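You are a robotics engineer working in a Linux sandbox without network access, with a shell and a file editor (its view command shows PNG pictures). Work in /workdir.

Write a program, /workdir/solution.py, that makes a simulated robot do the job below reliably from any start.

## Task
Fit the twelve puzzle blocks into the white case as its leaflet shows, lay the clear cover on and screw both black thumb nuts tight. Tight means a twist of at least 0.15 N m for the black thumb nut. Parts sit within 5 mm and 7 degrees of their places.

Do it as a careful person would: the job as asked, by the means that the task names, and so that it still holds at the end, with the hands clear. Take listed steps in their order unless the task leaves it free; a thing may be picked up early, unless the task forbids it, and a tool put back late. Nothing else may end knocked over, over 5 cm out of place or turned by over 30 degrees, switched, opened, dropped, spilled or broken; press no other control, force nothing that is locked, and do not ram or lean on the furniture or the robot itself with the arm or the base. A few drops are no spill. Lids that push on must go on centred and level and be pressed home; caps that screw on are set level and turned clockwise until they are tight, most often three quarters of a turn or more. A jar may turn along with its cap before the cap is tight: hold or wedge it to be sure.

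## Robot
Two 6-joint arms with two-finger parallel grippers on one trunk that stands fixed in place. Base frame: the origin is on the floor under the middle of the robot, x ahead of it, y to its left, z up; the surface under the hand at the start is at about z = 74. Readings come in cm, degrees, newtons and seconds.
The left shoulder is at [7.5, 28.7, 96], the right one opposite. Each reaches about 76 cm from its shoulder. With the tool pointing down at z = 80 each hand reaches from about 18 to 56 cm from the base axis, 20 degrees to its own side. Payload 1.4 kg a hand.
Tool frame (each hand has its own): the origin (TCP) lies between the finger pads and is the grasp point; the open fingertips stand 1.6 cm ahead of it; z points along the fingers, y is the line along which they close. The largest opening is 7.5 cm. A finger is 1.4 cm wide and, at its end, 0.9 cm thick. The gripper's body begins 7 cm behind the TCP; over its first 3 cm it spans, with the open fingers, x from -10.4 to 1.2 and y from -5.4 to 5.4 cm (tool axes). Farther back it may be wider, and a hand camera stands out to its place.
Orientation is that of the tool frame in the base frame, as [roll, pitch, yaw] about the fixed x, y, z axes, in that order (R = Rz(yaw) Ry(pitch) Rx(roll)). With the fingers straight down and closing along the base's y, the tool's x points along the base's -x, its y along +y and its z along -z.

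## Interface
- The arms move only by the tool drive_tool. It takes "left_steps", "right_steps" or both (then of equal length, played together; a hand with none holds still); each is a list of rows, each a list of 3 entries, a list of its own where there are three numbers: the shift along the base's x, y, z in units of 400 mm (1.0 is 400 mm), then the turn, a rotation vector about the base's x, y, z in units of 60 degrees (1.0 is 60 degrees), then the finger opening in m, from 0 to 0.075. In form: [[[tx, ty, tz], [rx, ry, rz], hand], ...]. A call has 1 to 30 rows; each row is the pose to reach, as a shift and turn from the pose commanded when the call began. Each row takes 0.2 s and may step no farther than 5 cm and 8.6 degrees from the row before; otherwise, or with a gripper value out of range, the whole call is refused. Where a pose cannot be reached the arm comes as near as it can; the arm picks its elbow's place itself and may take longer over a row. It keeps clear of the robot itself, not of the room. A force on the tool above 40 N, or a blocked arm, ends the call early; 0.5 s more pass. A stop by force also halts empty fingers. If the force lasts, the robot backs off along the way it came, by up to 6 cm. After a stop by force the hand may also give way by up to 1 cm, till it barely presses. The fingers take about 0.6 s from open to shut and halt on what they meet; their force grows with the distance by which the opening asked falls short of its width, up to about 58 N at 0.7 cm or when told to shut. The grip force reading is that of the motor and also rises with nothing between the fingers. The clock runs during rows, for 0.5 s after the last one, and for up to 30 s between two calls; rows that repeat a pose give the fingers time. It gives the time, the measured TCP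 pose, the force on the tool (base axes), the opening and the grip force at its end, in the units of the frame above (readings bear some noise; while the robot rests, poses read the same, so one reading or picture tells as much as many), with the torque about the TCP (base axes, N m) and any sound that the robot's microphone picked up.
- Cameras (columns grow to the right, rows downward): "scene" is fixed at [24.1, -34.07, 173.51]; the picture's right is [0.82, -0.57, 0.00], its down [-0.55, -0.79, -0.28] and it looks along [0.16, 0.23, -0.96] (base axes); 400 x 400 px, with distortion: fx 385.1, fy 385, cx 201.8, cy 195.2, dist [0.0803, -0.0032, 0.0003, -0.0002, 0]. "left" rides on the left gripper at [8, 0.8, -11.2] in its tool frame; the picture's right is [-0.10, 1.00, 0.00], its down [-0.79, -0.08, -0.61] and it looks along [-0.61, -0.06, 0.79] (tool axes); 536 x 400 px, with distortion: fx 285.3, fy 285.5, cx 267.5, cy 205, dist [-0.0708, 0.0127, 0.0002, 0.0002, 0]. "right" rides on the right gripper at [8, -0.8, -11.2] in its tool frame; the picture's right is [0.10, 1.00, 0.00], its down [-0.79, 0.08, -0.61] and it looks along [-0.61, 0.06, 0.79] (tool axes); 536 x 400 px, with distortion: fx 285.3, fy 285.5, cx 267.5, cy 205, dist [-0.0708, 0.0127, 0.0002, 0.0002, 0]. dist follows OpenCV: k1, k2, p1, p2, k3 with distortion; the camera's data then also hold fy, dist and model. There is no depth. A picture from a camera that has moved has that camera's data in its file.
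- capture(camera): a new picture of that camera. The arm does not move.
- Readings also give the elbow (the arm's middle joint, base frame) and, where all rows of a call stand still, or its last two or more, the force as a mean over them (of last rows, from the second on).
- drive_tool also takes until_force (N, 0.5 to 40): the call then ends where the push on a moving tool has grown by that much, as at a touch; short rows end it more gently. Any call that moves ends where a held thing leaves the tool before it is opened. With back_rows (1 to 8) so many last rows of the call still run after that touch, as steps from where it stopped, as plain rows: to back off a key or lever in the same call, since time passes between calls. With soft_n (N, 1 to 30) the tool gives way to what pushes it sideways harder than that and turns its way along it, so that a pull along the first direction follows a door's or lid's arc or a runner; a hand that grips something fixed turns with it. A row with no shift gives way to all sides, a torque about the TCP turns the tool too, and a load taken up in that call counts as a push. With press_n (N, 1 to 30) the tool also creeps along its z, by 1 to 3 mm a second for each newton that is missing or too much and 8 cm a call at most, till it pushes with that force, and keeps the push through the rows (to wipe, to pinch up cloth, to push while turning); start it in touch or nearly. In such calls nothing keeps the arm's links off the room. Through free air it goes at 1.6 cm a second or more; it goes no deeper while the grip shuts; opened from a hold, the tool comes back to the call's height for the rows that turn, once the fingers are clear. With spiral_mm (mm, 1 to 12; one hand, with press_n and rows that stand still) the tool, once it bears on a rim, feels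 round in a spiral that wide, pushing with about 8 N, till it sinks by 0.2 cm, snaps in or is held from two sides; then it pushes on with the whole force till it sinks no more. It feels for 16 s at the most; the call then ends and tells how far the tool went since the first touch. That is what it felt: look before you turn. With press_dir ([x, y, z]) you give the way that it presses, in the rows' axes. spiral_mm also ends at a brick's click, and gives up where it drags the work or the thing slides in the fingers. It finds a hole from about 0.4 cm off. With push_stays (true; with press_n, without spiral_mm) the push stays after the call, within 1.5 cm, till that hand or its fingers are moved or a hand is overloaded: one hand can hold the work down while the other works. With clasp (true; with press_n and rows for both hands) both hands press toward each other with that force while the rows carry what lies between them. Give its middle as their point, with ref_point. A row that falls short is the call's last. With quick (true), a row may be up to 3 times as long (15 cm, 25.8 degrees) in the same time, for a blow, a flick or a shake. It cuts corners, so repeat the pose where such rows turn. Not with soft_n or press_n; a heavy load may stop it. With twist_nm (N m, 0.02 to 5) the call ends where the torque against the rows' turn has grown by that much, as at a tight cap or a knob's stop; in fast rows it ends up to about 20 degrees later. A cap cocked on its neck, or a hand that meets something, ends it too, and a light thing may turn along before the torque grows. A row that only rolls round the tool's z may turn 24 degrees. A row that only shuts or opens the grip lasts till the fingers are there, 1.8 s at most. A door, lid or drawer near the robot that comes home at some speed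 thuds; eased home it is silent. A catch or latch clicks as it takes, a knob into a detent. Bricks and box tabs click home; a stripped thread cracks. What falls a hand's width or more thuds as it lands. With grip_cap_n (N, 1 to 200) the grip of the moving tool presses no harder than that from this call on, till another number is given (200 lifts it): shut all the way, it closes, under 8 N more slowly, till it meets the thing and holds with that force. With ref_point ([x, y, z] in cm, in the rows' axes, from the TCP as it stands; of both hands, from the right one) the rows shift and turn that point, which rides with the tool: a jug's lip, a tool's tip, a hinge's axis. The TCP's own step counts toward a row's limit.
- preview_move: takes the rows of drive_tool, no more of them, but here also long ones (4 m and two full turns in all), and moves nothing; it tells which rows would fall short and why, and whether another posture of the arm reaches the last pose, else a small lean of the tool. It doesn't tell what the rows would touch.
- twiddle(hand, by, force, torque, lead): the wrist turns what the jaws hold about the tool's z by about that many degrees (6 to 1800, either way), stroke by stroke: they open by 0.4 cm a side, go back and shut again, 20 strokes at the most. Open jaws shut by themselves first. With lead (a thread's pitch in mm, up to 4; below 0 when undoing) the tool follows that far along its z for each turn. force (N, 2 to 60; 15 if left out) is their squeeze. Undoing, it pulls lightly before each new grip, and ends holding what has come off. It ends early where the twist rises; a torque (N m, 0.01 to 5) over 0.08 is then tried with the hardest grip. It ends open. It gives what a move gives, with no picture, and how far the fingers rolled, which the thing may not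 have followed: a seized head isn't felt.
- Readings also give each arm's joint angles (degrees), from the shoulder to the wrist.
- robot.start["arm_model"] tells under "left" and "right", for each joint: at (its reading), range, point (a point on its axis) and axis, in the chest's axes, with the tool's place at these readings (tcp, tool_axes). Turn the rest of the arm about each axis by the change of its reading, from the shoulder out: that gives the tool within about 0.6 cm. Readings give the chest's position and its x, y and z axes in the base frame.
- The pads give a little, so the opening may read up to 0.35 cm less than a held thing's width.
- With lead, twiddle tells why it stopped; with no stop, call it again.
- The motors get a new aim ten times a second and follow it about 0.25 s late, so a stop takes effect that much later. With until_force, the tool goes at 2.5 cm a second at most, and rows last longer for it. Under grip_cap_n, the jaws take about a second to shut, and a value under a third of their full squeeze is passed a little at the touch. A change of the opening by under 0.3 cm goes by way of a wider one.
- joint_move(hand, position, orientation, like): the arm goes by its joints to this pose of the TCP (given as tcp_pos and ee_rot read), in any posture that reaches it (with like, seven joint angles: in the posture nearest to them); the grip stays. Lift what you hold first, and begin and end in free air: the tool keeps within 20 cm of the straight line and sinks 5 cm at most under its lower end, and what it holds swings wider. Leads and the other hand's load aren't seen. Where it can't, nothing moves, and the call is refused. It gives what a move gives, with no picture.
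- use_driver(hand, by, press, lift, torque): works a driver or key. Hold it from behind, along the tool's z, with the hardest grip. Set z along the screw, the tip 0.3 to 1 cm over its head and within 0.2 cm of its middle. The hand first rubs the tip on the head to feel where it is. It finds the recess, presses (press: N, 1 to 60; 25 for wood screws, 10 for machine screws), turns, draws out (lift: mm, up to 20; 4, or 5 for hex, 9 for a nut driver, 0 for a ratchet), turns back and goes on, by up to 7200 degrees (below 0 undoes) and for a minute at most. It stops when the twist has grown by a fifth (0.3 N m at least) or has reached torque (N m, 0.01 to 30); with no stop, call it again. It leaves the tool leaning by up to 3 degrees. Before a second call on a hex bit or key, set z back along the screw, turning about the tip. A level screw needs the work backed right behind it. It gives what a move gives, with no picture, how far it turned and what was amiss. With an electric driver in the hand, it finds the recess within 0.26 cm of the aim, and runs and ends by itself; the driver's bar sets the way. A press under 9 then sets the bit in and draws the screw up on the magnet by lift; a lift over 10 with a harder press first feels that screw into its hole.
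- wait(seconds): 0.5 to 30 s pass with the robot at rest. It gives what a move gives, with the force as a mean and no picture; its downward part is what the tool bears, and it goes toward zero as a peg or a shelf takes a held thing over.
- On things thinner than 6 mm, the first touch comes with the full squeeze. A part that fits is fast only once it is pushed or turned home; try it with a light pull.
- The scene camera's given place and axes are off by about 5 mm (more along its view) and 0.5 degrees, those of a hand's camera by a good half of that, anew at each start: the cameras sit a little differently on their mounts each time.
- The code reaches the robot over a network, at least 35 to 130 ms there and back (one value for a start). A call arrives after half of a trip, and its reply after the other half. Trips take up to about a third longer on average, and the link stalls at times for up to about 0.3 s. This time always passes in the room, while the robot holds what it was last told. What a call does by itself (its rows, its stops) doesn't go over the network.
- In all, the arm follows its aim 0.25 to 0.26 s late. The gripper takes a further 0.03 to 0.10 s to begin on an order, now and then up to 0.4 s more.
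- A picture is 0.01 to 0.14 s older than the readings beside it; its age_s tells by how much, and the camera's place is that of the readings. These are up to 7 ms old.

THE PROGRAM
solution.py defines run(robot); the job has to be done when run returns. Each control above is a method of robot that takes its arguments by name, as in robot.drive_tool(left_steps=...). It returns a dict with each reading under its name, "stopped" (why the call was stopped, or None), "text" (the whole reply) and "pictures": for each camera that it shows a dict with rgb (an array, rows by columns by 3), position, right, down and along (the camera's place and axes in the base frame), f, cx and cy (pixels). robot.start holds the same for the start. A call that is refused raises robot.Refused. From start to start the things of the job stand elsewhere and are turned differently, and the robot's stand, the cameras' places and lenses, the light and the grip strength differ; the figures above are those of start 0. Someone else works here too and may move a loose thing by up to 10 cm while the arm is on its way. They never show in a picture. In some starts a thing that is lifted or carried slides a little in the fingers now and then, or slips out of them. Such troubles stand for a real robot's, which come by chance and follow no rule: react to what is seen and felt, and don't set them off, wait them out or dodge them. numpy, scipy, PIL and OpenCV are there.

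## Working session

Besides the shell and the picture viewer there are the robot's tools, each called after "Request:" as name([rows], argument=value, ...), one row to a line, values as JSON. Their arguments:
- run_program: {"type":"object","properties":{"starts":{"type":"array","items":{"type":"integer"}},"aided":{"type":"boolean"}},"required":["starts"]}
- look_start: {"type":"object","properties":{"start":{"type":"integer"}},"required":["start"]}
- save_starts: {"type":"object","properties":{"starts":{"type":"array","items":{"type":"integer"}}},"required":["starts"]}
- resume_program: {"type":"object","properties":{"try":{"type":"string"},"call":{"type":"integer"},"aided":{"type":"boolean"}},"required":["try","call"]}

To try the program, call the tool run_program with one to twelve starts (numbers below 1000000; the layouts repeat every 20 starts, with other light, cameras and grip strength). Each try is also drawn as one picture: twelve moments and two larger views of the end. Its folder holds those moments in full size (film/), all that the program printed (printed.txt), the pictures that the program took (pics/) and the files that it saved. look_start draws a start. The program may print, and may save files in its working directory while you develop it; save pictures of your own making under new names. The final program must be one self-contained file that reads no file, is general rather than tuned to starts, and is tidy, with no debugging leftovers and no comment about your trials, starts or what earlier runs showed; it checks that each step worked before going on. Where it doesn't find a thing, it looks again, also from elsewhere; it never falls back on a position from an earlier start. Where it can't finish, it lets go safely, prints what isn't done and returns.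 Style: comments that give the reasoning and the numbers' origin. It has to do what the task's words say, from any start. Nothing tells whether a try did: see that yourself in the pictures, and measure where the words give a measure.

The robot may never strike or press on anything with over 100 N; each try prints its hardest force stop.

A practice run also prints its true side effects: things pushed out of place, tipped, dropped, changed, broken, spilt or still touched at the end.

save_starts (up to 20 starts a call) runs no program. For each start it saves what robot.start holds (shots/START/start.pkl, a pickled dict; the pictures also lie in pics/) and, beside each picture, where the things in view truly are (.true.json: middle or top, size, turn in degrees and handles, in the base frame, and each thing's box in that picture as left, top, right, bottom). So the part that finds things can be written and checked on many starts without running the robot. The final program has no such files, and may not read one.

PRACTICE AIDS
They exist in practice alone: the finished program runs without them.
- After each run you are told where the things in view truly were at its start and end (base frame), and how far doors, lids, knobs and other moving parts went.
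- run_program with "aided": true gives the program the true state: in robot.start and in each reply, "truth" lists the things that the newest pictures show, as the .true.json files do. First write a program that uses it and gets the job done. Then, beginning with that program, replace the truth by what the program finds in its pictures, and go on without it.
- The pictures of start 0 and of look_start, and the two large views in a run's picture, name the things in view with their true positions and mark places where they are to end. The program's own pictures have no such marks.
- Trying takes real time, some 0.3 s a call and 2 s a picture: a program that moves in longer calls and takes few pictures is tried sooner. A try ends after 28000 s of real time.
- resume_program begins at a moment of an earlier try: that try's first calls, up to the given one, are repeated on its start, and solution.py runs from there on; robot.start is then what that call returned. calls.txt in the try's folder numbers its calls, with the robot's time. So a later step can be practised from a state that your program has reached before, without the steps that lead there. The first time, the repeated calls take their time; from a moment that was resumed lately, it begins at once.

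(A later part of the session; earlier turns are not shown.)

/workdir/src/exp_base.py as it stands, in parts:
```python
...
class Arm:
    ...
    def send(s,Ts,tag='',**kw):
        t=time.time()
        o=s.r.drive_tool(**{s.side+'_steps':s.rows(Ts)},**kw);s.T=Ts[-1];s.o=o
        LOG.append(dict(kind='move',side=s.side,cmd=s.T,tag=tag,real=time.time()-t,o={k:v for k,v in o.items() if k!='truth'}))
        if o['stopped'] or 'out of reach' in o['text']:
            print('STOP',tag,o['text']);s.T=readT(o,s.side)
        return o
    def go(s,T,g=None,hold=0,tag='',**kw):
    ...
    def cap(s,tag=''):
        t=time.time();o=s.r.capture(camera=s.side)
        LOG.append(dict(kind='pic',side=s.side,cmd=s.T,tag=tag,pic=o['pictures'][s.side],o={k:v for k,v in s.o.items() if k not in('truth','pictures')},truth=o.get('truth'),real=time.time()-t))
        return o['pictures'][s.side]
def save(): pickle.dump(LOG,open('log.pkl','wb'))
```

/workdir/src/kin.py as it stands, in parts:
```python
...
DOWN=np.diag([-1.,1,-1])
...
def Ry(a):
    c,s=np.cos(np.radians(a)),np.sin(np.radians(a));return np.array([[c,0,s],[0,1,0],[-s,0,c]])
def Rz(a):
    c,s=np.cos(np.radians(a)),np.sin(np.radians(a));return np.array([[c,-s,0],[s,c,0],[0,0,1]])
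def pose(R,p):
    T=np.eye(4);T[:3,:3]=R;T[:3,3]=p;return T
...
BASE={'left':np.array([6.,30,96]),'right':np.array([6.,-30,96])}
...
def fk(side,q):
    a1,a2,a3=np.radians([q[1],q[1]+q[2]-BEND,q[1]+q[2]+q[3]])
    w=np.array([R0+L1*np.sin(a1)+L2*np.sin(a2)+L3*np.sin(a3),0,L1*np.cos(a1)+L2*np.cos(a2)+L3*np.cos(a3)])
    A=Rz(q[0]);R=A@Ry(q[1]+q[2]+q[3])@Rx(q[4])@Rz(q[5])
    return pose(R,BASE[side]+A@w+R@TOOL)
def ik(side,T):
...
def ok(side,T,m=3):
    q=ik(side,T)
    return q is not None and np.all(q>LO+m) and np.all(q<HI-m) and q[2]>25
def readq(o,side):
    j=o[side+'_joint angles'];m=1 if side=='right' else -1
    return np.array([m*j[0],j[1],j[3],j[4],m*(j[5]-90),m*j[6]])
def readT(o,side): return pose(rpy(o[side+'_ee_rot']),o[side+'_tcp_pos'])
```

Request:
run_program(starts=[0,6,9], aided=true)

```text
start 0: the program ran to its end; ended at 52 s after 82 calls; force stops 0; side effects: none; picture: runs/005_start0/film.png
truly, at the start (base frame, cm): puzzle case middle [42.4, -3.0, 75.9], turned -90.0 degrees; straight puzzle block middle [34.3, 18.0, 74.9], turned -169.0 degrees; squat puzzle block middle [50.6, 23.9, 74.9], turned 44.0 degrees; branched puzzle block middle [60.0, -23.0, 74.9], turned -90.0 degrees; corner puzzle block middle [52.9, -25.6, 74.9], turned -140.0 degrees; elbow puzzle block middle [63.6, -32.2, 74.9], turned 55.0 degrees; cross puzzle block middle [67.7, 21.1, 74.9], turned -7.0 degrees; forked puzzle block middle [43.6, -26.0, 74.9], turned -97.0 degrees; zigzag puzzle block middle [57.5, 10.5, 74.9], turned 19.0 degrees; arch puzzle block middle [45.6, -36.4, 74.9], turned 175.0 degrees; hammer puzzle block middle [40.4, 16.0, 74.9], turned -91.0 degrees; stair puzzle block middle [36.2, 27.3, 74.9], turned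 60.0 degrees; stepped puzzle block middle [36.7, -34.7, 74.9], turned 168.0 degrees; window cover middle [56.5, -6.0, 75.1], turned -90.0 degrees; black thumb nut middle [33.6, 10.8, 74.7], turned 175.0 degrees; black thumb nut middle [59.9, 19.2, 74.7], turned -135.0 degrees
truly, at the end (base frame, cm): puzzle case middle [42.4, -3.0, 75.9], turned -90.0 degrees; straight puzzle block middle [34.3, 18.0, 74.9], turned -169.0 degrees; squat puzzle block middle [50.6, 23.9, 74.9], turned 44.0 degrees; branched puzzle block middle [60.0, -23.0, 74.9], turned -90.0 degrees; corner puzzle block middle [52.9, -25.6, 74.9], turned -140.0 degrees; elbow puzzle block middle [63.6, -32.2, 74.9], turned 55.0 degrees; cross puzzle block middle [67.7, 21.1, 74.9], turned -7.0 degrees; forked puzzle block middle [43.6, -26.0, 74.9], turned -97.0 degrees; zigzag puzzle block middle [57.5, 10.5, 74.9], turned 19.0 degrees; arch puzzle block middle [45.6, -36.4, 74.9], turned 175.0 degrees; hammer puzzle block middle [40.4, 16.0, 74.9], turned -91.0 degrees; stair puzzle block middle [36.2, 27.3, 74.9], turned 60.0 degrees; stepped puzzle block middle [36.7, -34.7, 74.9], turned 168.0 degrees; window cover middle [56.5, -6.0, 75.1], turned -90.0 degrees; black thumb nut middle [33.6, 10.8, 74.7], turned 175.0 degrees; black thumb nut middle [59.9, 19.2, 74.7], turned -135.0 degrees
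real 98.18383526802063 1797837571.1917312

start 6: the program ran to its end; ended at 57 s after 82 calls; force stops 0; side effects: none; picture: runs/005_start6/film.png
truly, at the start (base frame, cm): puzzle case middle [29.5, -11.2, 75.9], turned -89.0 degrees; straight puzzle block middle [42.5, 8.0, 74.9], turned 41.0 degrees; squat puzzle block middle [33.6, 19.6, 74.9], turned 73.0 degrees; branched puzzle block middle [50.8, -29.1, 74.9], turned -84.0 degrees; corner puzzle block middle [55.6, -39.5, 74.9], turned 64.0 degrees; elbow puzzle block middle [44.5, -37.5, 74.9], turned -99.0 degrees; cross puzzle block middle [43.3, 22.4, 74.9], turned 87.0 degrees; forked puzzle block middle [27.5, -42.5, 74.9], turned 79.0 degrees; zigzag puzzle block middle [25.2, 7.9, 74.9], turned -10.0 degrees; arch puzzle block middle [25.0, -33.0, 74.9], turned 65.0 degrees; hammer puzzle block middle [53.8, 23.3, 74.9], turned 164.0 degrees; stair puzzle block middle [58.9, 15.5, 74.9], turned 89.0 degrees; stepped puzzle block middle [35.8, -28.9, 74.9], turned -70.0 degrees; window cover middle [43.5, -10.8, 75.1], turned -94.0 degrees; black thumb nut middle [34.3, 6.1, 74.7], turned 84.0 degrees; black thumb nut middle [52.7, 15.6, 74.7], turned -174.0 degrees
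truly, at the end (base frame, cm): puzzle case middle [29.5, -11.2, 75.9], turned -89.0 degrees; straight puzzle block middle [42.5, 8.0, 74.9], turned 41.0 degrees; squat puzzle block middle [33.6, 19.6, 74.9], turned 73.0 degrees; branched puzzle block middle [50.8, -29.1, 74.9], turned -84.0 degrees; corner puzzle block middle [55.6, -39.5, 74.9], turned 64.0 degrees; elbow puzzle block middle [44.5, -37.5, 74.9], turned -99.0 degrees; cross puzzle block middle [43.3, 22.4, 74.9], turned 87.0 degrees; forked puzzle block middle [27.5, -42.5, 74.9], turned 79.0 degrees; zigzag puzzle block middle [25.2, 7.9, 74.9], turned -10.0 degrees; arch puzzle block middle [25.0, -33.0, 74.9], turned 65.0 degrees; hammer puzzle block middle [53.8, 23.3, 74.9], turned 164.0 degrees; stair puzzle block middle [58.9, 15.5, 74.9], turned 89.0 degrees; stepped puzzle block middle [35.8, -28.9, 74.9], turned -70.0 degrees; window cover middle [43.5, -10.8, 75.1], turned -94.0 degrees; black thumb nut middle [34.3, 6.1, 74.7], turned 84.0 degrees; black thumb nut middle [52.7, 15.6, 74.7], turned -174.0 degrees
STOP  time: 3.2
left_tcp_pos: [28.69, 36.58, 96.44]
left_ee_rot: [179.6, -0.2, 178.8]
left_ft_force: [-0.6, 0.3, -0.6]
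left_moment: [-0.03, 0.01, -0.04]
left_grip_width: 7.49
left_grip_force: 0.0
left_joint angles: [-13.2, 1.6, 0.0, 106.5, 72.0, 90.4, -14.4]
left_elbow: [8.54, 30.78, 122.37]
right_tcp_pos: [30.52, -25.01, 101.0]
right_ee_rot: [179.6, 0.2, 180.0]
right_ft_force: [0.5, -0.5, 0.1]
right_moment: [-0.01, -0.04, 0.03]
right_grip_width: 7.5
right_grip_force: 0.3
right_joint angles: [9.6, 4.7, 0.0, 92.9, 82.2, 89.6, 9.5]
right_elbow: [10.31, -29.51, 122.41]
left joints allow a turn about the tool's z of: [110.0, -140.0]
the left forearm leant on something, up to 11 N
chest position: [0.01, -0.0, 95.99]
chest axes: [[1.0, 0.0001, 0.0], [-0.0001, 1.0, 0.0001], [0.0, -0.0001, 1.0]]
stops so far: 1
stopped in row 13 (left hand): the arm was blocked (forearm on something outside); the commanded pose is now the measured one
real 101.23991060256958 1797837579.4567928

start 9: the program ran to its end; ended at 53 s after 82 calls; force stops 0; side effects: none; picture: runs/005_start9/film.png
truly, at the start (base frame, cm): puzzle case middle [30.6, -0.4, 75.9], turned -94.0 degrees; straight puzzle block middle [44.2, 30.0, 74.9], turned 116.0 degrees; squat puzzle block middle [24.1, 26.4, 74.9], turned -78.0 degrees; branched puzzle block middle [50.6, -29.6, 74.9], turned -98.0 degrees; corner puzzle block middle [42.7, -29.9, 74.9], turned 1.0 degrees; elbow puzzle block middle [61.4, -30.3, 74.9], turned 169.0 degrees; cross puzzle block middle [40.0, 22.5, 74.9], turned 100.0 degrees; forked puzzle block middle [49.2, -19.3, 74.9], turned 46.0 degrees; zigzag puzzle block middle [31.3, 25.5, 74.9], turned 87.0 degrees; arch puzzle block middle [34.0, -28.3, 74.9], turned 163.0 degrees; hammer puzzle block middle [46.3, 14.7, 74.9], turned -76.0 degrees; stair puzzle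 block middle [23.6, 17.7, 74.9], turned 130.0 degrees; stepped puzzle block middle [34.8, -18.4, 74.9], turned -160.0 degrees; window cover middle [45.9, -1.9, 75.1], turned -87.0 degrees; black thumb nut middle [35.1, 17.0, 74.7], turned -94.0 degrees; black thumb nut middle [49.7, 22.4, 74.7], turned -9.0 degrees
truly, at the end (base frame, cm): puzzle case middle [30.6, -0.4, 75.9], turned -94.0 degrees; straight puzzle block middle [44.2, 30.0, 74.9], turned 116.0 degrees; squat puzzle block middle [24.1, 26.4, 74.9], turned -78.0 degrees; branched puzzle block middle [50.6, -29.6, 74.9], turned -98.0 degrees; corner puzzle block middle [42.7, -29.9, 74.9], turned 1.0 degrees; elbow puzzle block middle [61.4, -30.3, 74.9], turned 169.0 degrees; cross puzzle block middle [40.0, 22.5, 74.9], turned 100.0 degrees; forked puzzle block middle [49.2, -19.3, 74.9], turned 46.0 degrees; zigzag puzzle block middle [31.3, 25.5, 74.9], turned 87.0 degrees; arch puzzle block middle [34.0, -28.3, 74.9], turned 163.0 degrees; hammer puzzle block middle [46.3, 14.7, 74.9], turned -76.0 degrees; stair puzzle block middle [23.6, 17.7, 74.9], turned 130.0 degrees; stepped puzzle block middle [34.8, -18.4, 74.9], turned -160.0 degrees; window cover middle [45.9, -1.9, 75.1], turned -87.0 degrees; black thumb nut middle [35.1, 17.0, 74.7], turned -94.0 degrees; leaflet middle [61.4, -1.0, 88.5], turned -90.0 degrees
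real 98.80894684791565 1797837571.0155401
```

```bash
cd /workdir; cat > an1.py <<'E'
import sys;sys.path.insert(0,'src')
from kin import *
import pickle
np.set_printoptions(precision=2,suppress=True,linewidth=200)
L=pickle.load(open(sys.argv[1]+'/log.pkl','rb'))
T0=None
for e in L:
    if e['side']!='right' or e['kind']!='move': continue
    T=readT(e['o'],'right');C=e['cmd']
    if e['tag']=='wait' and T0 is None: T0=C
    ref=T0 if T0 is not None else C
    print('%5s t=%5.1f'%(e['tag'],e['o']['time']),'cmd',(C[:3,3]-ref[:3,3])*10,'read',(T[:3,3]-ref[:3,3])*10,Rot.from_matrix(T[:3,:3]@ref[:3,:3].T).as_rotvec(degrees=True),'dq',readq(e['o'],'right')-ik('right',C),e['o']['right_ft_force'])
E
python3 an1.py runs/005_start0; python3 -c "
from PIL import Image
Image.open('runs/005_start6/film.png').size"; ls runs/005_start6/film
```

```text
      t=  4.3 cmd [0. 0. 0.] read [-1.1 -2.1  1.3] [ 0.18  0.38 -0.06] dq [-0.24 -0.41  0.43  0.2  -0.38 -0.12] [-2.5, -1.2, -0.5]
      t=  5.3 cmd [0. 0. 0.] read [1.  1.6 4.8] [0.41 0.04 0.06] dq [-0.04 -0.23 -0.78  0.83 -0.38 -0.02] [0.3, -0.1, 0.4]
 wait t=  6.9 cmd [0. 0. 0.] read [1.1 1.3 4.3] [0.37 0.14 0.06] dq [-0.04 -0.13 -0.78  0.83 -0.38 -0.02] [0.0, -0.1, 0.3]
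 wait t=  8.4 cmd [0. 0. 0.] read [0.6 1.3 4.1] [0.37 0.14 0.06] dq [-0.04 -0.13 -0.78  0.83 -0.38 -0.02] [0.6, 0.1, -0.1]
 wait t=  9.9 cmd [0. 0. 0.] read [0.6 1.3 4.1] [0.37 0.14 0.06] dq [-0.04 -0.13 -0.78  0.83 -0.38 -0.02] [-0.6, -0.2, 0.1]
  ax0 t= 10.7 cmd [1. 0. 0.] read [0.4 0.8 2.9] [0.21 0.29 0.04] dq [-0.07 -0.13 -0.42  0.67 -0.37 -0.06] [-1.2, -0.8, 0.2]
  ax0 t= 11.5 cmd [2. 0. 0.] read [0.5 0.8 2.9] [0.24 0.2  0.04] dq [-0.   -0.33 -0.06  0.51 -0.36  0.01] [-0.7, -1.0, -0.3]
  ax0 t= 12.2 cmd [3. 0. 0.] read [1.9 0.8 2.2] [ 0.25  0.2  -0.06] dq [ 0.06 -0.23  0.01  0.35 -0.35  0.07] [-0.8, 0.1, 0.1]
  ax0 t= 13.0 cmd [4. 0. 0.] read [2.4 0.4 1.7] [ 0.25  0.2  -0.06] dq [ 0.03 -0.33  0.28  0.18 -0.34  0.14] [-0.7, 0.2, 1.5]
  ax0 t= 13.7 cmd [5. 0. 0.] read [4.8 1.2 2.4] [ 0.37  0.14 -0.04] dq [ 0.09 -0.23 -0.15  0.22 -0.33  0.2 ] [-2.1, -1.3, 0.8]
  ax0 t= 14.5 cmd [6. 0. 0.] read [5.4 1.7 2.1] [ 0.41  0.04 -0.04] dq [ 0.15 -0.13 -0.18  0.15 -0.32  0.27] [-0.4, -0.3, 0.4]
  ax0 t= 15.3 cmd [5. 0. 0.] read [5.5 1.8 2.1] [ 0.41  0.04 -0.04] dq [ 0.09 -0.03 -0.45  0.32 -0.33  0.2 ] [0.3, 0.6, 0.4]
  ax0 t= 16.0 cmd [4. 0. 0.] read [4.5 1.7 1.2] [ 0.28  0.1  -0.06] dq [ 0.03  0.17 -0.72  0.48 -0.34  0.14] [-0.3, -0.1, -0.1]
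  ax0 t= 16.7 cmd [3. 0. 0.] read [ 2.4  1.3 -1.1] [0.18 0.38 0.04] dq [ 0.06  0.47 -0.59  0.35 -0.35  0.07] [0.8, 1.1, 0.2]
  ax0 t= 17.5 cmd [2. 0. 0.] read [ 1.2  0.  -1.8] [-0.02  0.63  0.03] dq [-0.1   0.47 -0.46  0.41 -0.36  0.01] [1.2, 1.7, -0.5]
  ax0 t= 18.3 cmd [1. 0. 0.] read [ 0.3  0.  -2.7] [-0.05  0.73  0.03] dq [-0.07  0.67 -0.62  0.47 -0.37 -0.06] [1.3, 0.4, -0.7]
  ax0 t= 19.0 cmd [0. 0. 0.] read [-0.7 -0.5 -2. ] [-0.02  0.63  0.03] dq [-0.14  0.57 -0.48  0.53 -0.38 -0.12] [0.8, 0.1, 0.2]
  ax0 t= 19.8 cmd [-1.  0.  0.] read [-1.7 -0.7 -1.9] [-0.02  0.63  0.13] dq [-0.1   0.57 -0.44  0.49 -0.39 -0.19] [1.2, 0.8, 0.6]
  ax0 t= 20.5 cmd [-2.  0.  0.] read [-2.5 -1.  -2.2] [-0.02  0.63  0.13] dq [-0.17  0.56 -0.4   0.45 -0.39 -0.25] [0.0, 0.4, 0.1]
  ax0 t= 21.3 cmd [0. 0. 0.] read [-2.1 -1.  -1.4] [-0.02  0.63  0.03] dq [-0.14  0.17  0.12  0.23 -0.38 -0.12] [-0.7, -1.2, -0.7]
  ax1 t= 22.0 cmd [0. 1. 0.] read [-0.6  0.8 -0.2] [0.21 0.29 0.14] dq [-0.14  0.04 -0.05  0.23 -0.39 -0.22] [-0.5, -0.5, -0.3]
  ax1 t= 22.8 cmd [0. 2. 0.] read [-0.6  0.9 -0.1] [0.21 0.29 0.14] dq [-0.24 -0.08  0.18  0.12 -0.4  -0.33] [-0.5, -0.6, 0.5]
  ax1 t= 23.5 cmd [0. 3. 0.] read [-0.4  2.4  1. ] [0.24 0.2  0.14] dq [-0.15 -0.21  0.11  0.01 -0.42 -0.23] [-1.3, -0.3, -0.6]
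  ax1 t= 24.3 cmd [0. 4. 0.] read [0.4 3.  2.2] [0.37 0.14 0.16] dq [-0.25 -0.34  0.05  0.2  -0.43 -0.33] [-1.8, -1.6, 0.7]
  ax1 t= 25.1 cmd [0. 5. 0.] read [0.3 3.9 1.7] [0.37 0.14 0.16] dq [-0.25 -0.27  0.08  0.09 -0.45 -0.34] [-0.6, -0.6, -0.3]
  ax1 t= 25.8 cmd [0. 6. 0.] read [-0.1  6.1  2.3] [0.37 0.14 0.16] dq [-0.16 -0.29  0.02  0.18 -0.46 -0.24] [-0.8, -0.2, 0.0]
  ax1 t= 26.6 cmd [0. 5. 0.] read [0.1 5.7 2.3] [0.41 0.04 0.16] dq [-0.05 -0.17 -0.12  0.19 -0.45 -0.24] [-1.8, -0.6, 0.0]
  ax1 t= 27.3 cmd [0. 4. 0.] read [0.4 5.2 2.4] [0.41 0.04 0.06] dq [-0.05 -0.14 -0.35  0.3  -0.43 -0.13] [-1.0, -1.4, -0.5]
  ax1 t= 28.1 cmd [0. 3. 0.] read [0.5 4.7 1.9] [0.41 0.04 0.06] dq [-0.05 -0.01 -0.49  0.31 -0.42 -0.03] [0.6, 0.4, -0.4]
  ax1 t= 28.9 cmd [0. 2. 0.] read [0.9 4.4 2.1] [0.41 0.04 0.06] dq [ 0.06  0.12 -0.72  0.42 -0.4   0.07] [0.3, 1.2, 0.0]
  ax1 t= 29.6 cmd [0. 1. 0.] read [-0.7  3.1 -0.1] [ 0.18  0.38 -0.06] dq [ 0.16  0.24 -0.45  0.43 -0.39  0.18] [0.8, -0.3, 0.0]
  ax1 t= 30.3 cmd [0. 0. 0.] read [-1.9  1.7 -1.5] [0.11 0.57 0.04] dq [ 0.16  0.37 -0.38  0.33 -0.38  0.18] [0.4, 0.0, -0.5]
  ax1 t= 31.1 cmd [ 0. -1.  0.] read [-1.3  0.6 -1.8] [ 0.11  0.57 -0.06] dq [ 0.17  0.5  -0.41  0.34 -0.36  0.18] [0.2, 0.8, -0.1]
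  ax1 t= 31.9 cmd [ 0. -2.  0.] read [-1.2 -0.5 -1.8] [-0.02  0.63 -0.07] dq [ 0.07  0.62 -0.53  0.44 -0.35  0.19] [1.1, 0.5, 0.5]
  ax1 t= 32.7 cmd [0. 0. 0.] read [-1.6  0.  -2.2] [-0.02  0.63  0.03] dq [-0.04  0.37 -0.18  0.33 -0.38 -0.02] [-0.1, 0.2, -0.1]
  ax2 t= 33.4 cmd [0. 0. 1.] read [-0.3  0.8 -0.3] [0.18 0.38 0.04] dq [-0.04  0.45 -0.39  0.26 -0.38 -0.02] [-0.6, 0.0, 0.8]
  ax2 t= 34.1 cmd [0. 0. 2.] read [-0.6  1.  -0.2] [0.14 0.48 0.04] dq [ 0.06  0.53 -0.39  0.19 -0.38 -0.02] [-0.9, -0.7, -1.0]
  ax2 t= 34.9 cmd [0. 0. 3.] read [-0.7  0.6 -0.1] [0.05 0.44 0.03] dq [-0.04  0.51 -0.2   0.01 -0.38 -0.02] [-0.7, -1.0, -0.4]
  ax2 t= 35.7 cmd [0. 0. 4.] read [-1.   0.3  0.1] [0.02 0.54 0.03] dq [-0.04  0.59 -0.1  -0.06 -0.38 -0.02] [-0.8, 0.9, 0.6]
  ax2 t= 36.4 cmd [0. 0. 5.] read [-1.1  0.1  1.5] [0.02 0.54 0.03] dq [-0.04  0.47 -0.   -0.04 -0.38 -0.02] [0.1, 0.7, -0.9]
  ax2 t= 37.4 cmd [0. 0. 6.] read [-1.1 -0.7  2.7] [-0.02  0.63 -0.07] dq [-0.14  0.45 -0.11  0.08 -0.38 -0.12] [-1.7, -2.6, 0.1]
  ax2 t= 38.1 cmd [0. 0. 5.] read [-1.5  0.1  3.1] [0.02 0.54 0.03] dq [-0.04  0.37 -0.2   0.26 -0.38 -0.02] [-0.1, -1.1, 0.4]
  ax2 t= 38.9 cmd [0. 0. 4.] read [-1.4  0.2  3.1] [0.02 0.54 0.03] dq [-0.04  0.29 -0.3   0.44 -0.38 -0.02] [-1.0, 0.4, 0.8]
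  ax2 t= 39.6 cmd [0. 0. 3.] read [-1.  -0.1  3.1] [0.02 0.54 0.03] dq [-0.04  0.21 -0.4   0.61 -0.38 -0.02] [-1.1, -0.3, 0.8]
  ax2 t= 40.4 cmd [0. 0. 2.] read [-0.7  0.8  2.6] [0.18 0.38 0.04] dq [-0.04  0.13 -0.39  0.49 -0.38 -0.02] [0.0, -0.3, -0.1]
  ax2 t= 41.2 cmd [0. 0. 1.] read [-0.4  0.9  2.5] [0.21 0.29 0.04] dq [-0.04  0.05 -0.39  0.56 -0.38 -0.02] [-0.2, 0.7, 0.3]
  ax2 t= 41.9 cmd [0. 0. 0.] read [-0.1  1.1  2.5] [0.24 0.2  0.04] dq [-0.04 -0.03 -0.48  0.63 -0.38 -0.02] [-0.3, -0.1, -0.1]
  ax2 t= 42.7 cmd [ 0.  0. -1.] read [0.1 0.7 1.7] [0.24 0.2  0.04] dq [-0.04 -0.11 -0.47  0.51 -0.38 -0.02] [0.6, -0.3, -0.1]
  ax2 t= 43.4 cmd [ 0.  0. -2.] read [0.6 0.8 1.5] [0.28 0.1  0.04] dq [-0.04 -0.19 -0.46  0.58 -0.38 -0.02] [-0.2, 0.2, 0.2]
  ax2 t= 44.2 cmd [0. 0. 0.] read [0.4 1.2 1.7] [0.28 0.1  0.04] dq [-0.04 -0.03 -0.38  0.23 -0.28 -0.02] [0.4, 0.4, 0.6]
  yaw t= 45.0 cmd [0. 0. 0.] read [ 0.4  0.6 -0.2] [ 0.25 -0.12  0.43] dq [ 0.04 -0.03  0.23 -0.36 -0.11  0.05] [0.0, 2.1, 0.4]
  yaw t= 45.7 cmd [0. 0. 0.] read [-0.3  0.  -1. ] [0.19 0.07 0.73] dq [-0.08 -0.04  0.34 -0.35 -0.15  0.23] [0.5, 0.2, -0.2]
  yaw t= 46.5 cmd [0. 0. 0.] read [-0.1 -0.5 -1. ] [0.09 0.03 1.01] dq [-0.1  -0.04  0.34 -0.34 -0.08  0.4 ] [0.4, 1.5, -0.3]
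  yaw t= 47.2 cmd [0. 0. 0.] read [-0.3  0.6  0. ] [ 0.04 -0.09  1.8 ] dq [ 0.08 -0.05  0.15 -0.13 -0.02  0.28] [-0.5, 0.3, 0.1]
  yaw t= 48.0 cmd [0. 0. 0.] read [-0.1  0.1  0. ] [-0.  -0.   2.9] dq [ 0.04 -0.06 -0.04 -0.01  0.02  0.12] [-2.9, -1.0, -0.2]
  yaw t= 48.8 cmd [0. 0. 0.] read [0.3 0.  0.3] [-0.06 -0.13  2.69] dq [ 0.06 -0.05 -0.04 -0.02  0.05 -0.15] [0.0, -0.1, 0.5]
  yaw t= 49.5 cmd [0. 0. 0.] read [0.2 0.2 0.4] [-0.06 -0.13  2.29] dq [ 0.08 -0.05 -0.05 -0.03 -0.02 -0.32] [0.1, 0.2, -0.4]
  yaw t= 50.3 cmd [0. 0. 0.] read [0.1 0.4 0.4] [ 0.04 -0.09  1.8 ] dq [ 0.   -0.04 -0.06 -0.04  0.02 -0.2 ] [0.6, -0.3, 0.0]
  yaw t= 51.1 cmd [0. 0. 0.] read [-0.1 -0.2 -0.2] [0.09 0.03 1.21] dq [-0.08 -0.04  0.14 -0.05 -0.15 -0.27] [-0.6, 0.1, 0.2]
  yaw t= 51.8 cmd [0. 0. 0.] read [-0.2  0.  -0.1] [0.06 0.13 0.51] dq [-0.04 -0.03  0.12 -0.07 -0.18 -0.52] [0.0, 0.7, 0.8]
00_0s.png
01_6s.png
02_12s.png
03_17s.png
04_22s.png
05_28s.png
06_33s.png
07_39s.png
08_45s.png
09_51s.png
10_56s.png
11_57s.png
```

View /workdir/runs/005_start6/film.png

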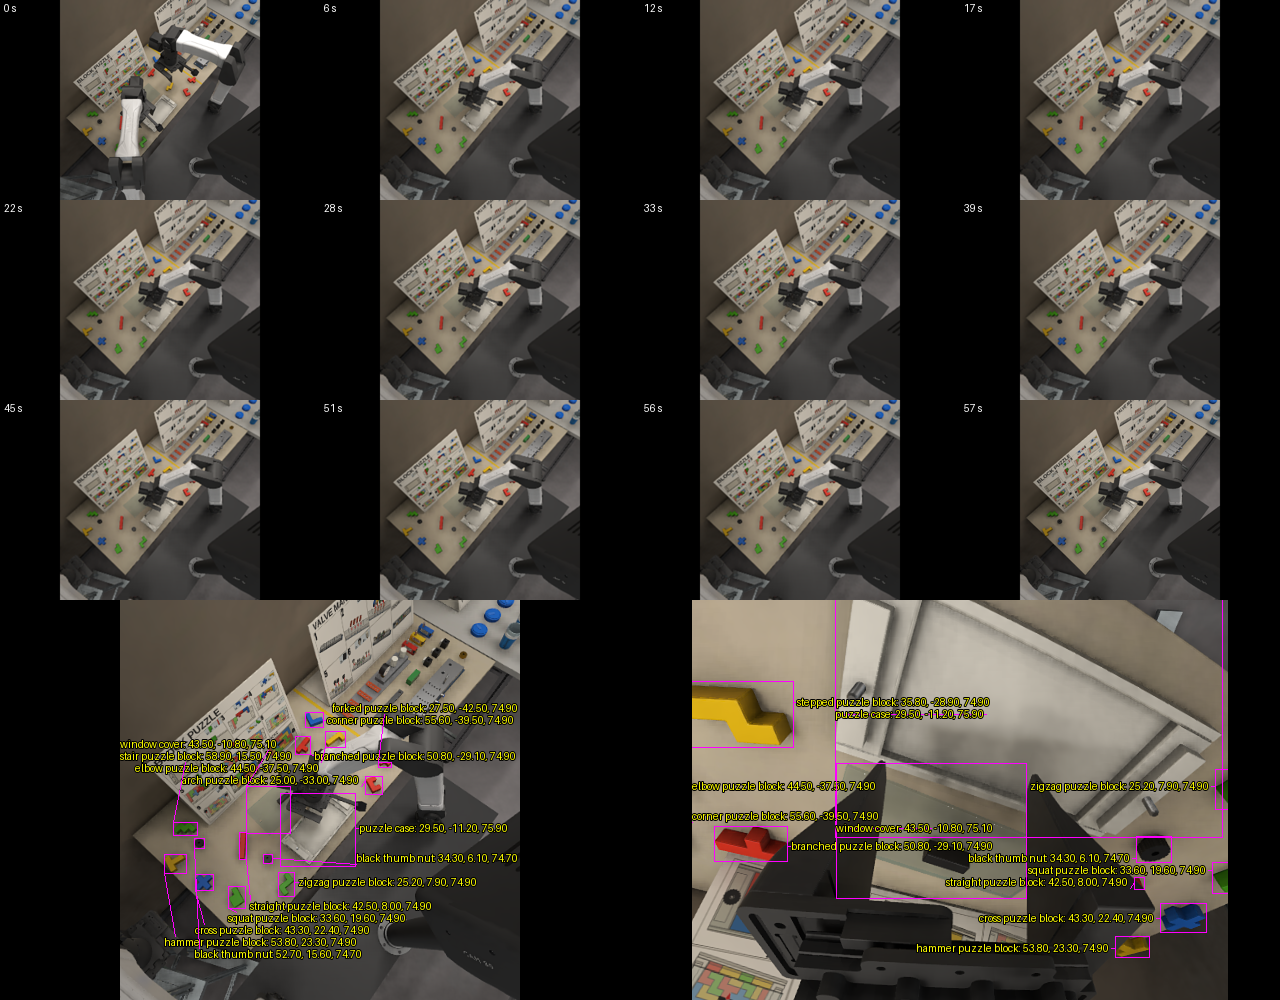

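```bash
cd /workdir; python3 -c "
from PIL import Image
import glob
W=Image.new('RGB',(1608,1500))
f=sorted(glob.glob('runs/005_start9/pics/*_right.png'))[1]
W.paste(Image.open(f).rotate(180).resize((1072,800),Image.BICUBIC),(0,0))
im=Image.open('runs/004_start0/pics/028_right.png').rotate(180).crop((400,240,536,370)).resize((680,650),Image.NEAREST);W.paste(im,(0,810))
im=Image.open('runs/004_start0/pics/036_right.png').rotate(180).resize((804,600),Image.BICUBIC);W.paste(im,(700,810))
W.save('v/a.png')
"
```

```text
(no output)
```

View /workdir/v/a.png

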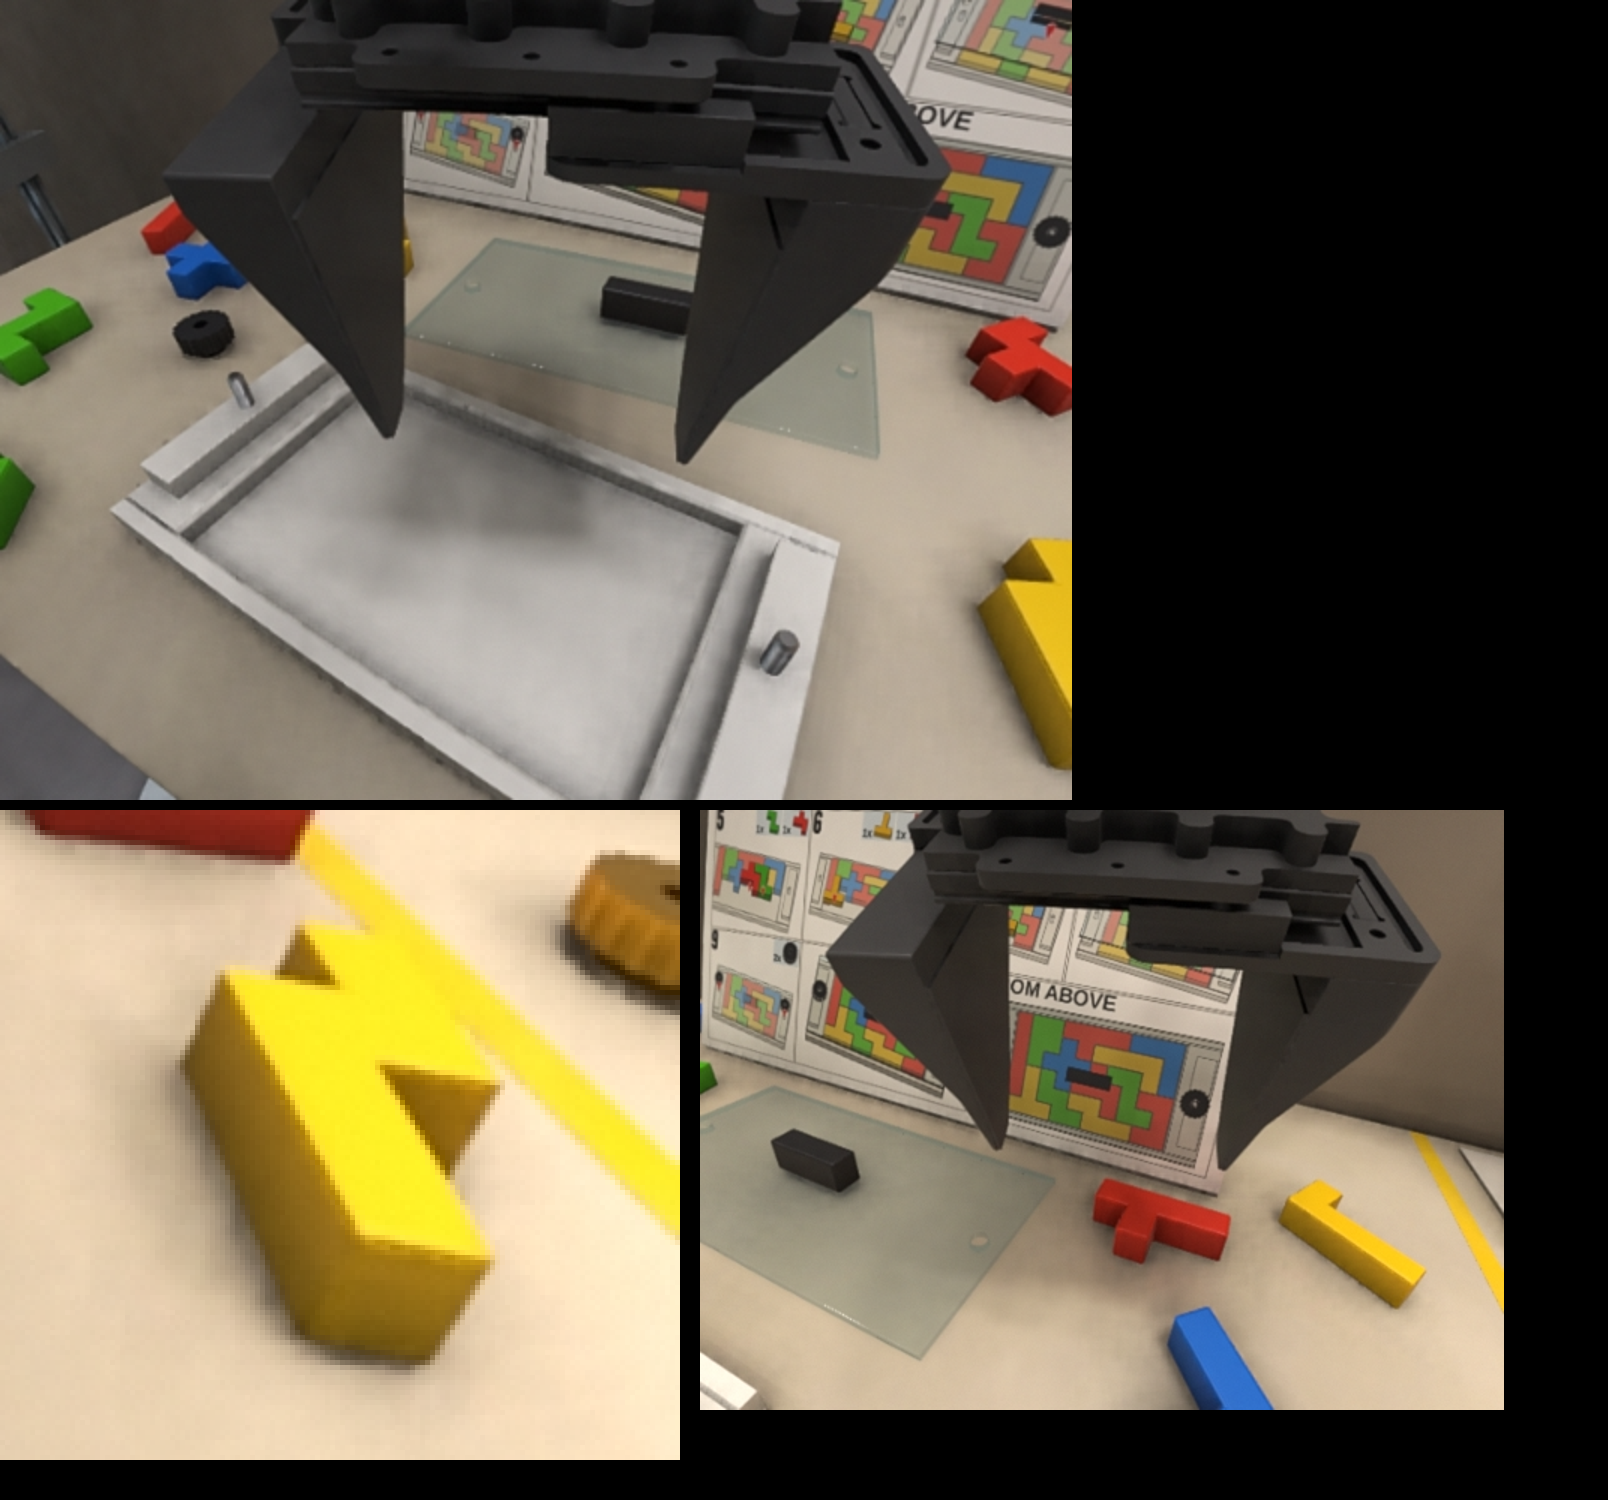

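```bash
cd /workdir; cat > src/exp2.py <<'E'
def run(robot):
    t0=time.time()
    tr={t['name']:t for t in robot.start['truth']}
    c=np.array(tr['puzzle case']['centre']);c[2]=74
    A={s:Arm(robot,s) for s in('left','right')}
    park={'left':pose(DOWN,[22,24,96]),'right':pose(DOWN,[22,-32,96])}
    rng=np.random.default_rng(int(c[0]*10))
    for s in A: A[s].go(park[s])
    for s,m in(('left',1),('right',-1)):
        a=A[s];n=0
        while n<22:
            p=c+([rng.uniform(-4,6),m*rng.uniform(-6,10),rng.uniform(6.5,10)] if n<12 else [rng.uniform(-3,16),m*rng.uniform(14,24),rng.uniform(6,16)])
            az=np.degrees(np.arctan2(*(p-BASE[s])[1::-1]))
            T=pose(Rz(az+rng.uniform(-100,100))@Ry(-rng.uniform(-5,25))@DOWN,p)
            if not ok(s,T): continue
            up=pose(T[:3,:3],p+[0,0,3])
            if not ok(s,up): continue
            a.go(up);a.go(T,hold=1,g=rng.choice([0.075,0.03,0.015]));a.cap('v');n+=1
            if n==3:
                q=ik(s,T);d=np.sign(ik(s,T)-ik(s,up));
                for k in range(8):
                    off=rng.uniform(-1,1,6)*1.5
                    Ts=[fk(s,q-d*1.5+off),fk(s,q-d*1.5),fk(s,q-d*1.5),fk(s,q-d*1.5)]+[fk(s,q-d*1.5*f) for f in(.8,.6,.4,.25,.1,0)]
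                    a.send(Ts,'rep')
                a.cap('rep')
                for k in range(8):
                    off=rng.uniform(-1,1,6)*1.5
                    Ts=[fk(s,q+off)]*2
                    for amp in(1.1,-1,.9,-.8,.7,-.6,.5,-.4,.3,-.2): Ts+=[fk(s,q+amp*np.array([.45,1,1,1,.8,.8]))]*2
                    a.send(Ts+[T],'dither')
                a.cap('dither')
            a.go(up)
        a.go(park[s])
    save();print('real',time.time()-t0, t0)
E
cat src/kin.py src/exp_base.py src/exp2.py > solution.py
```

```text
(no output)
```

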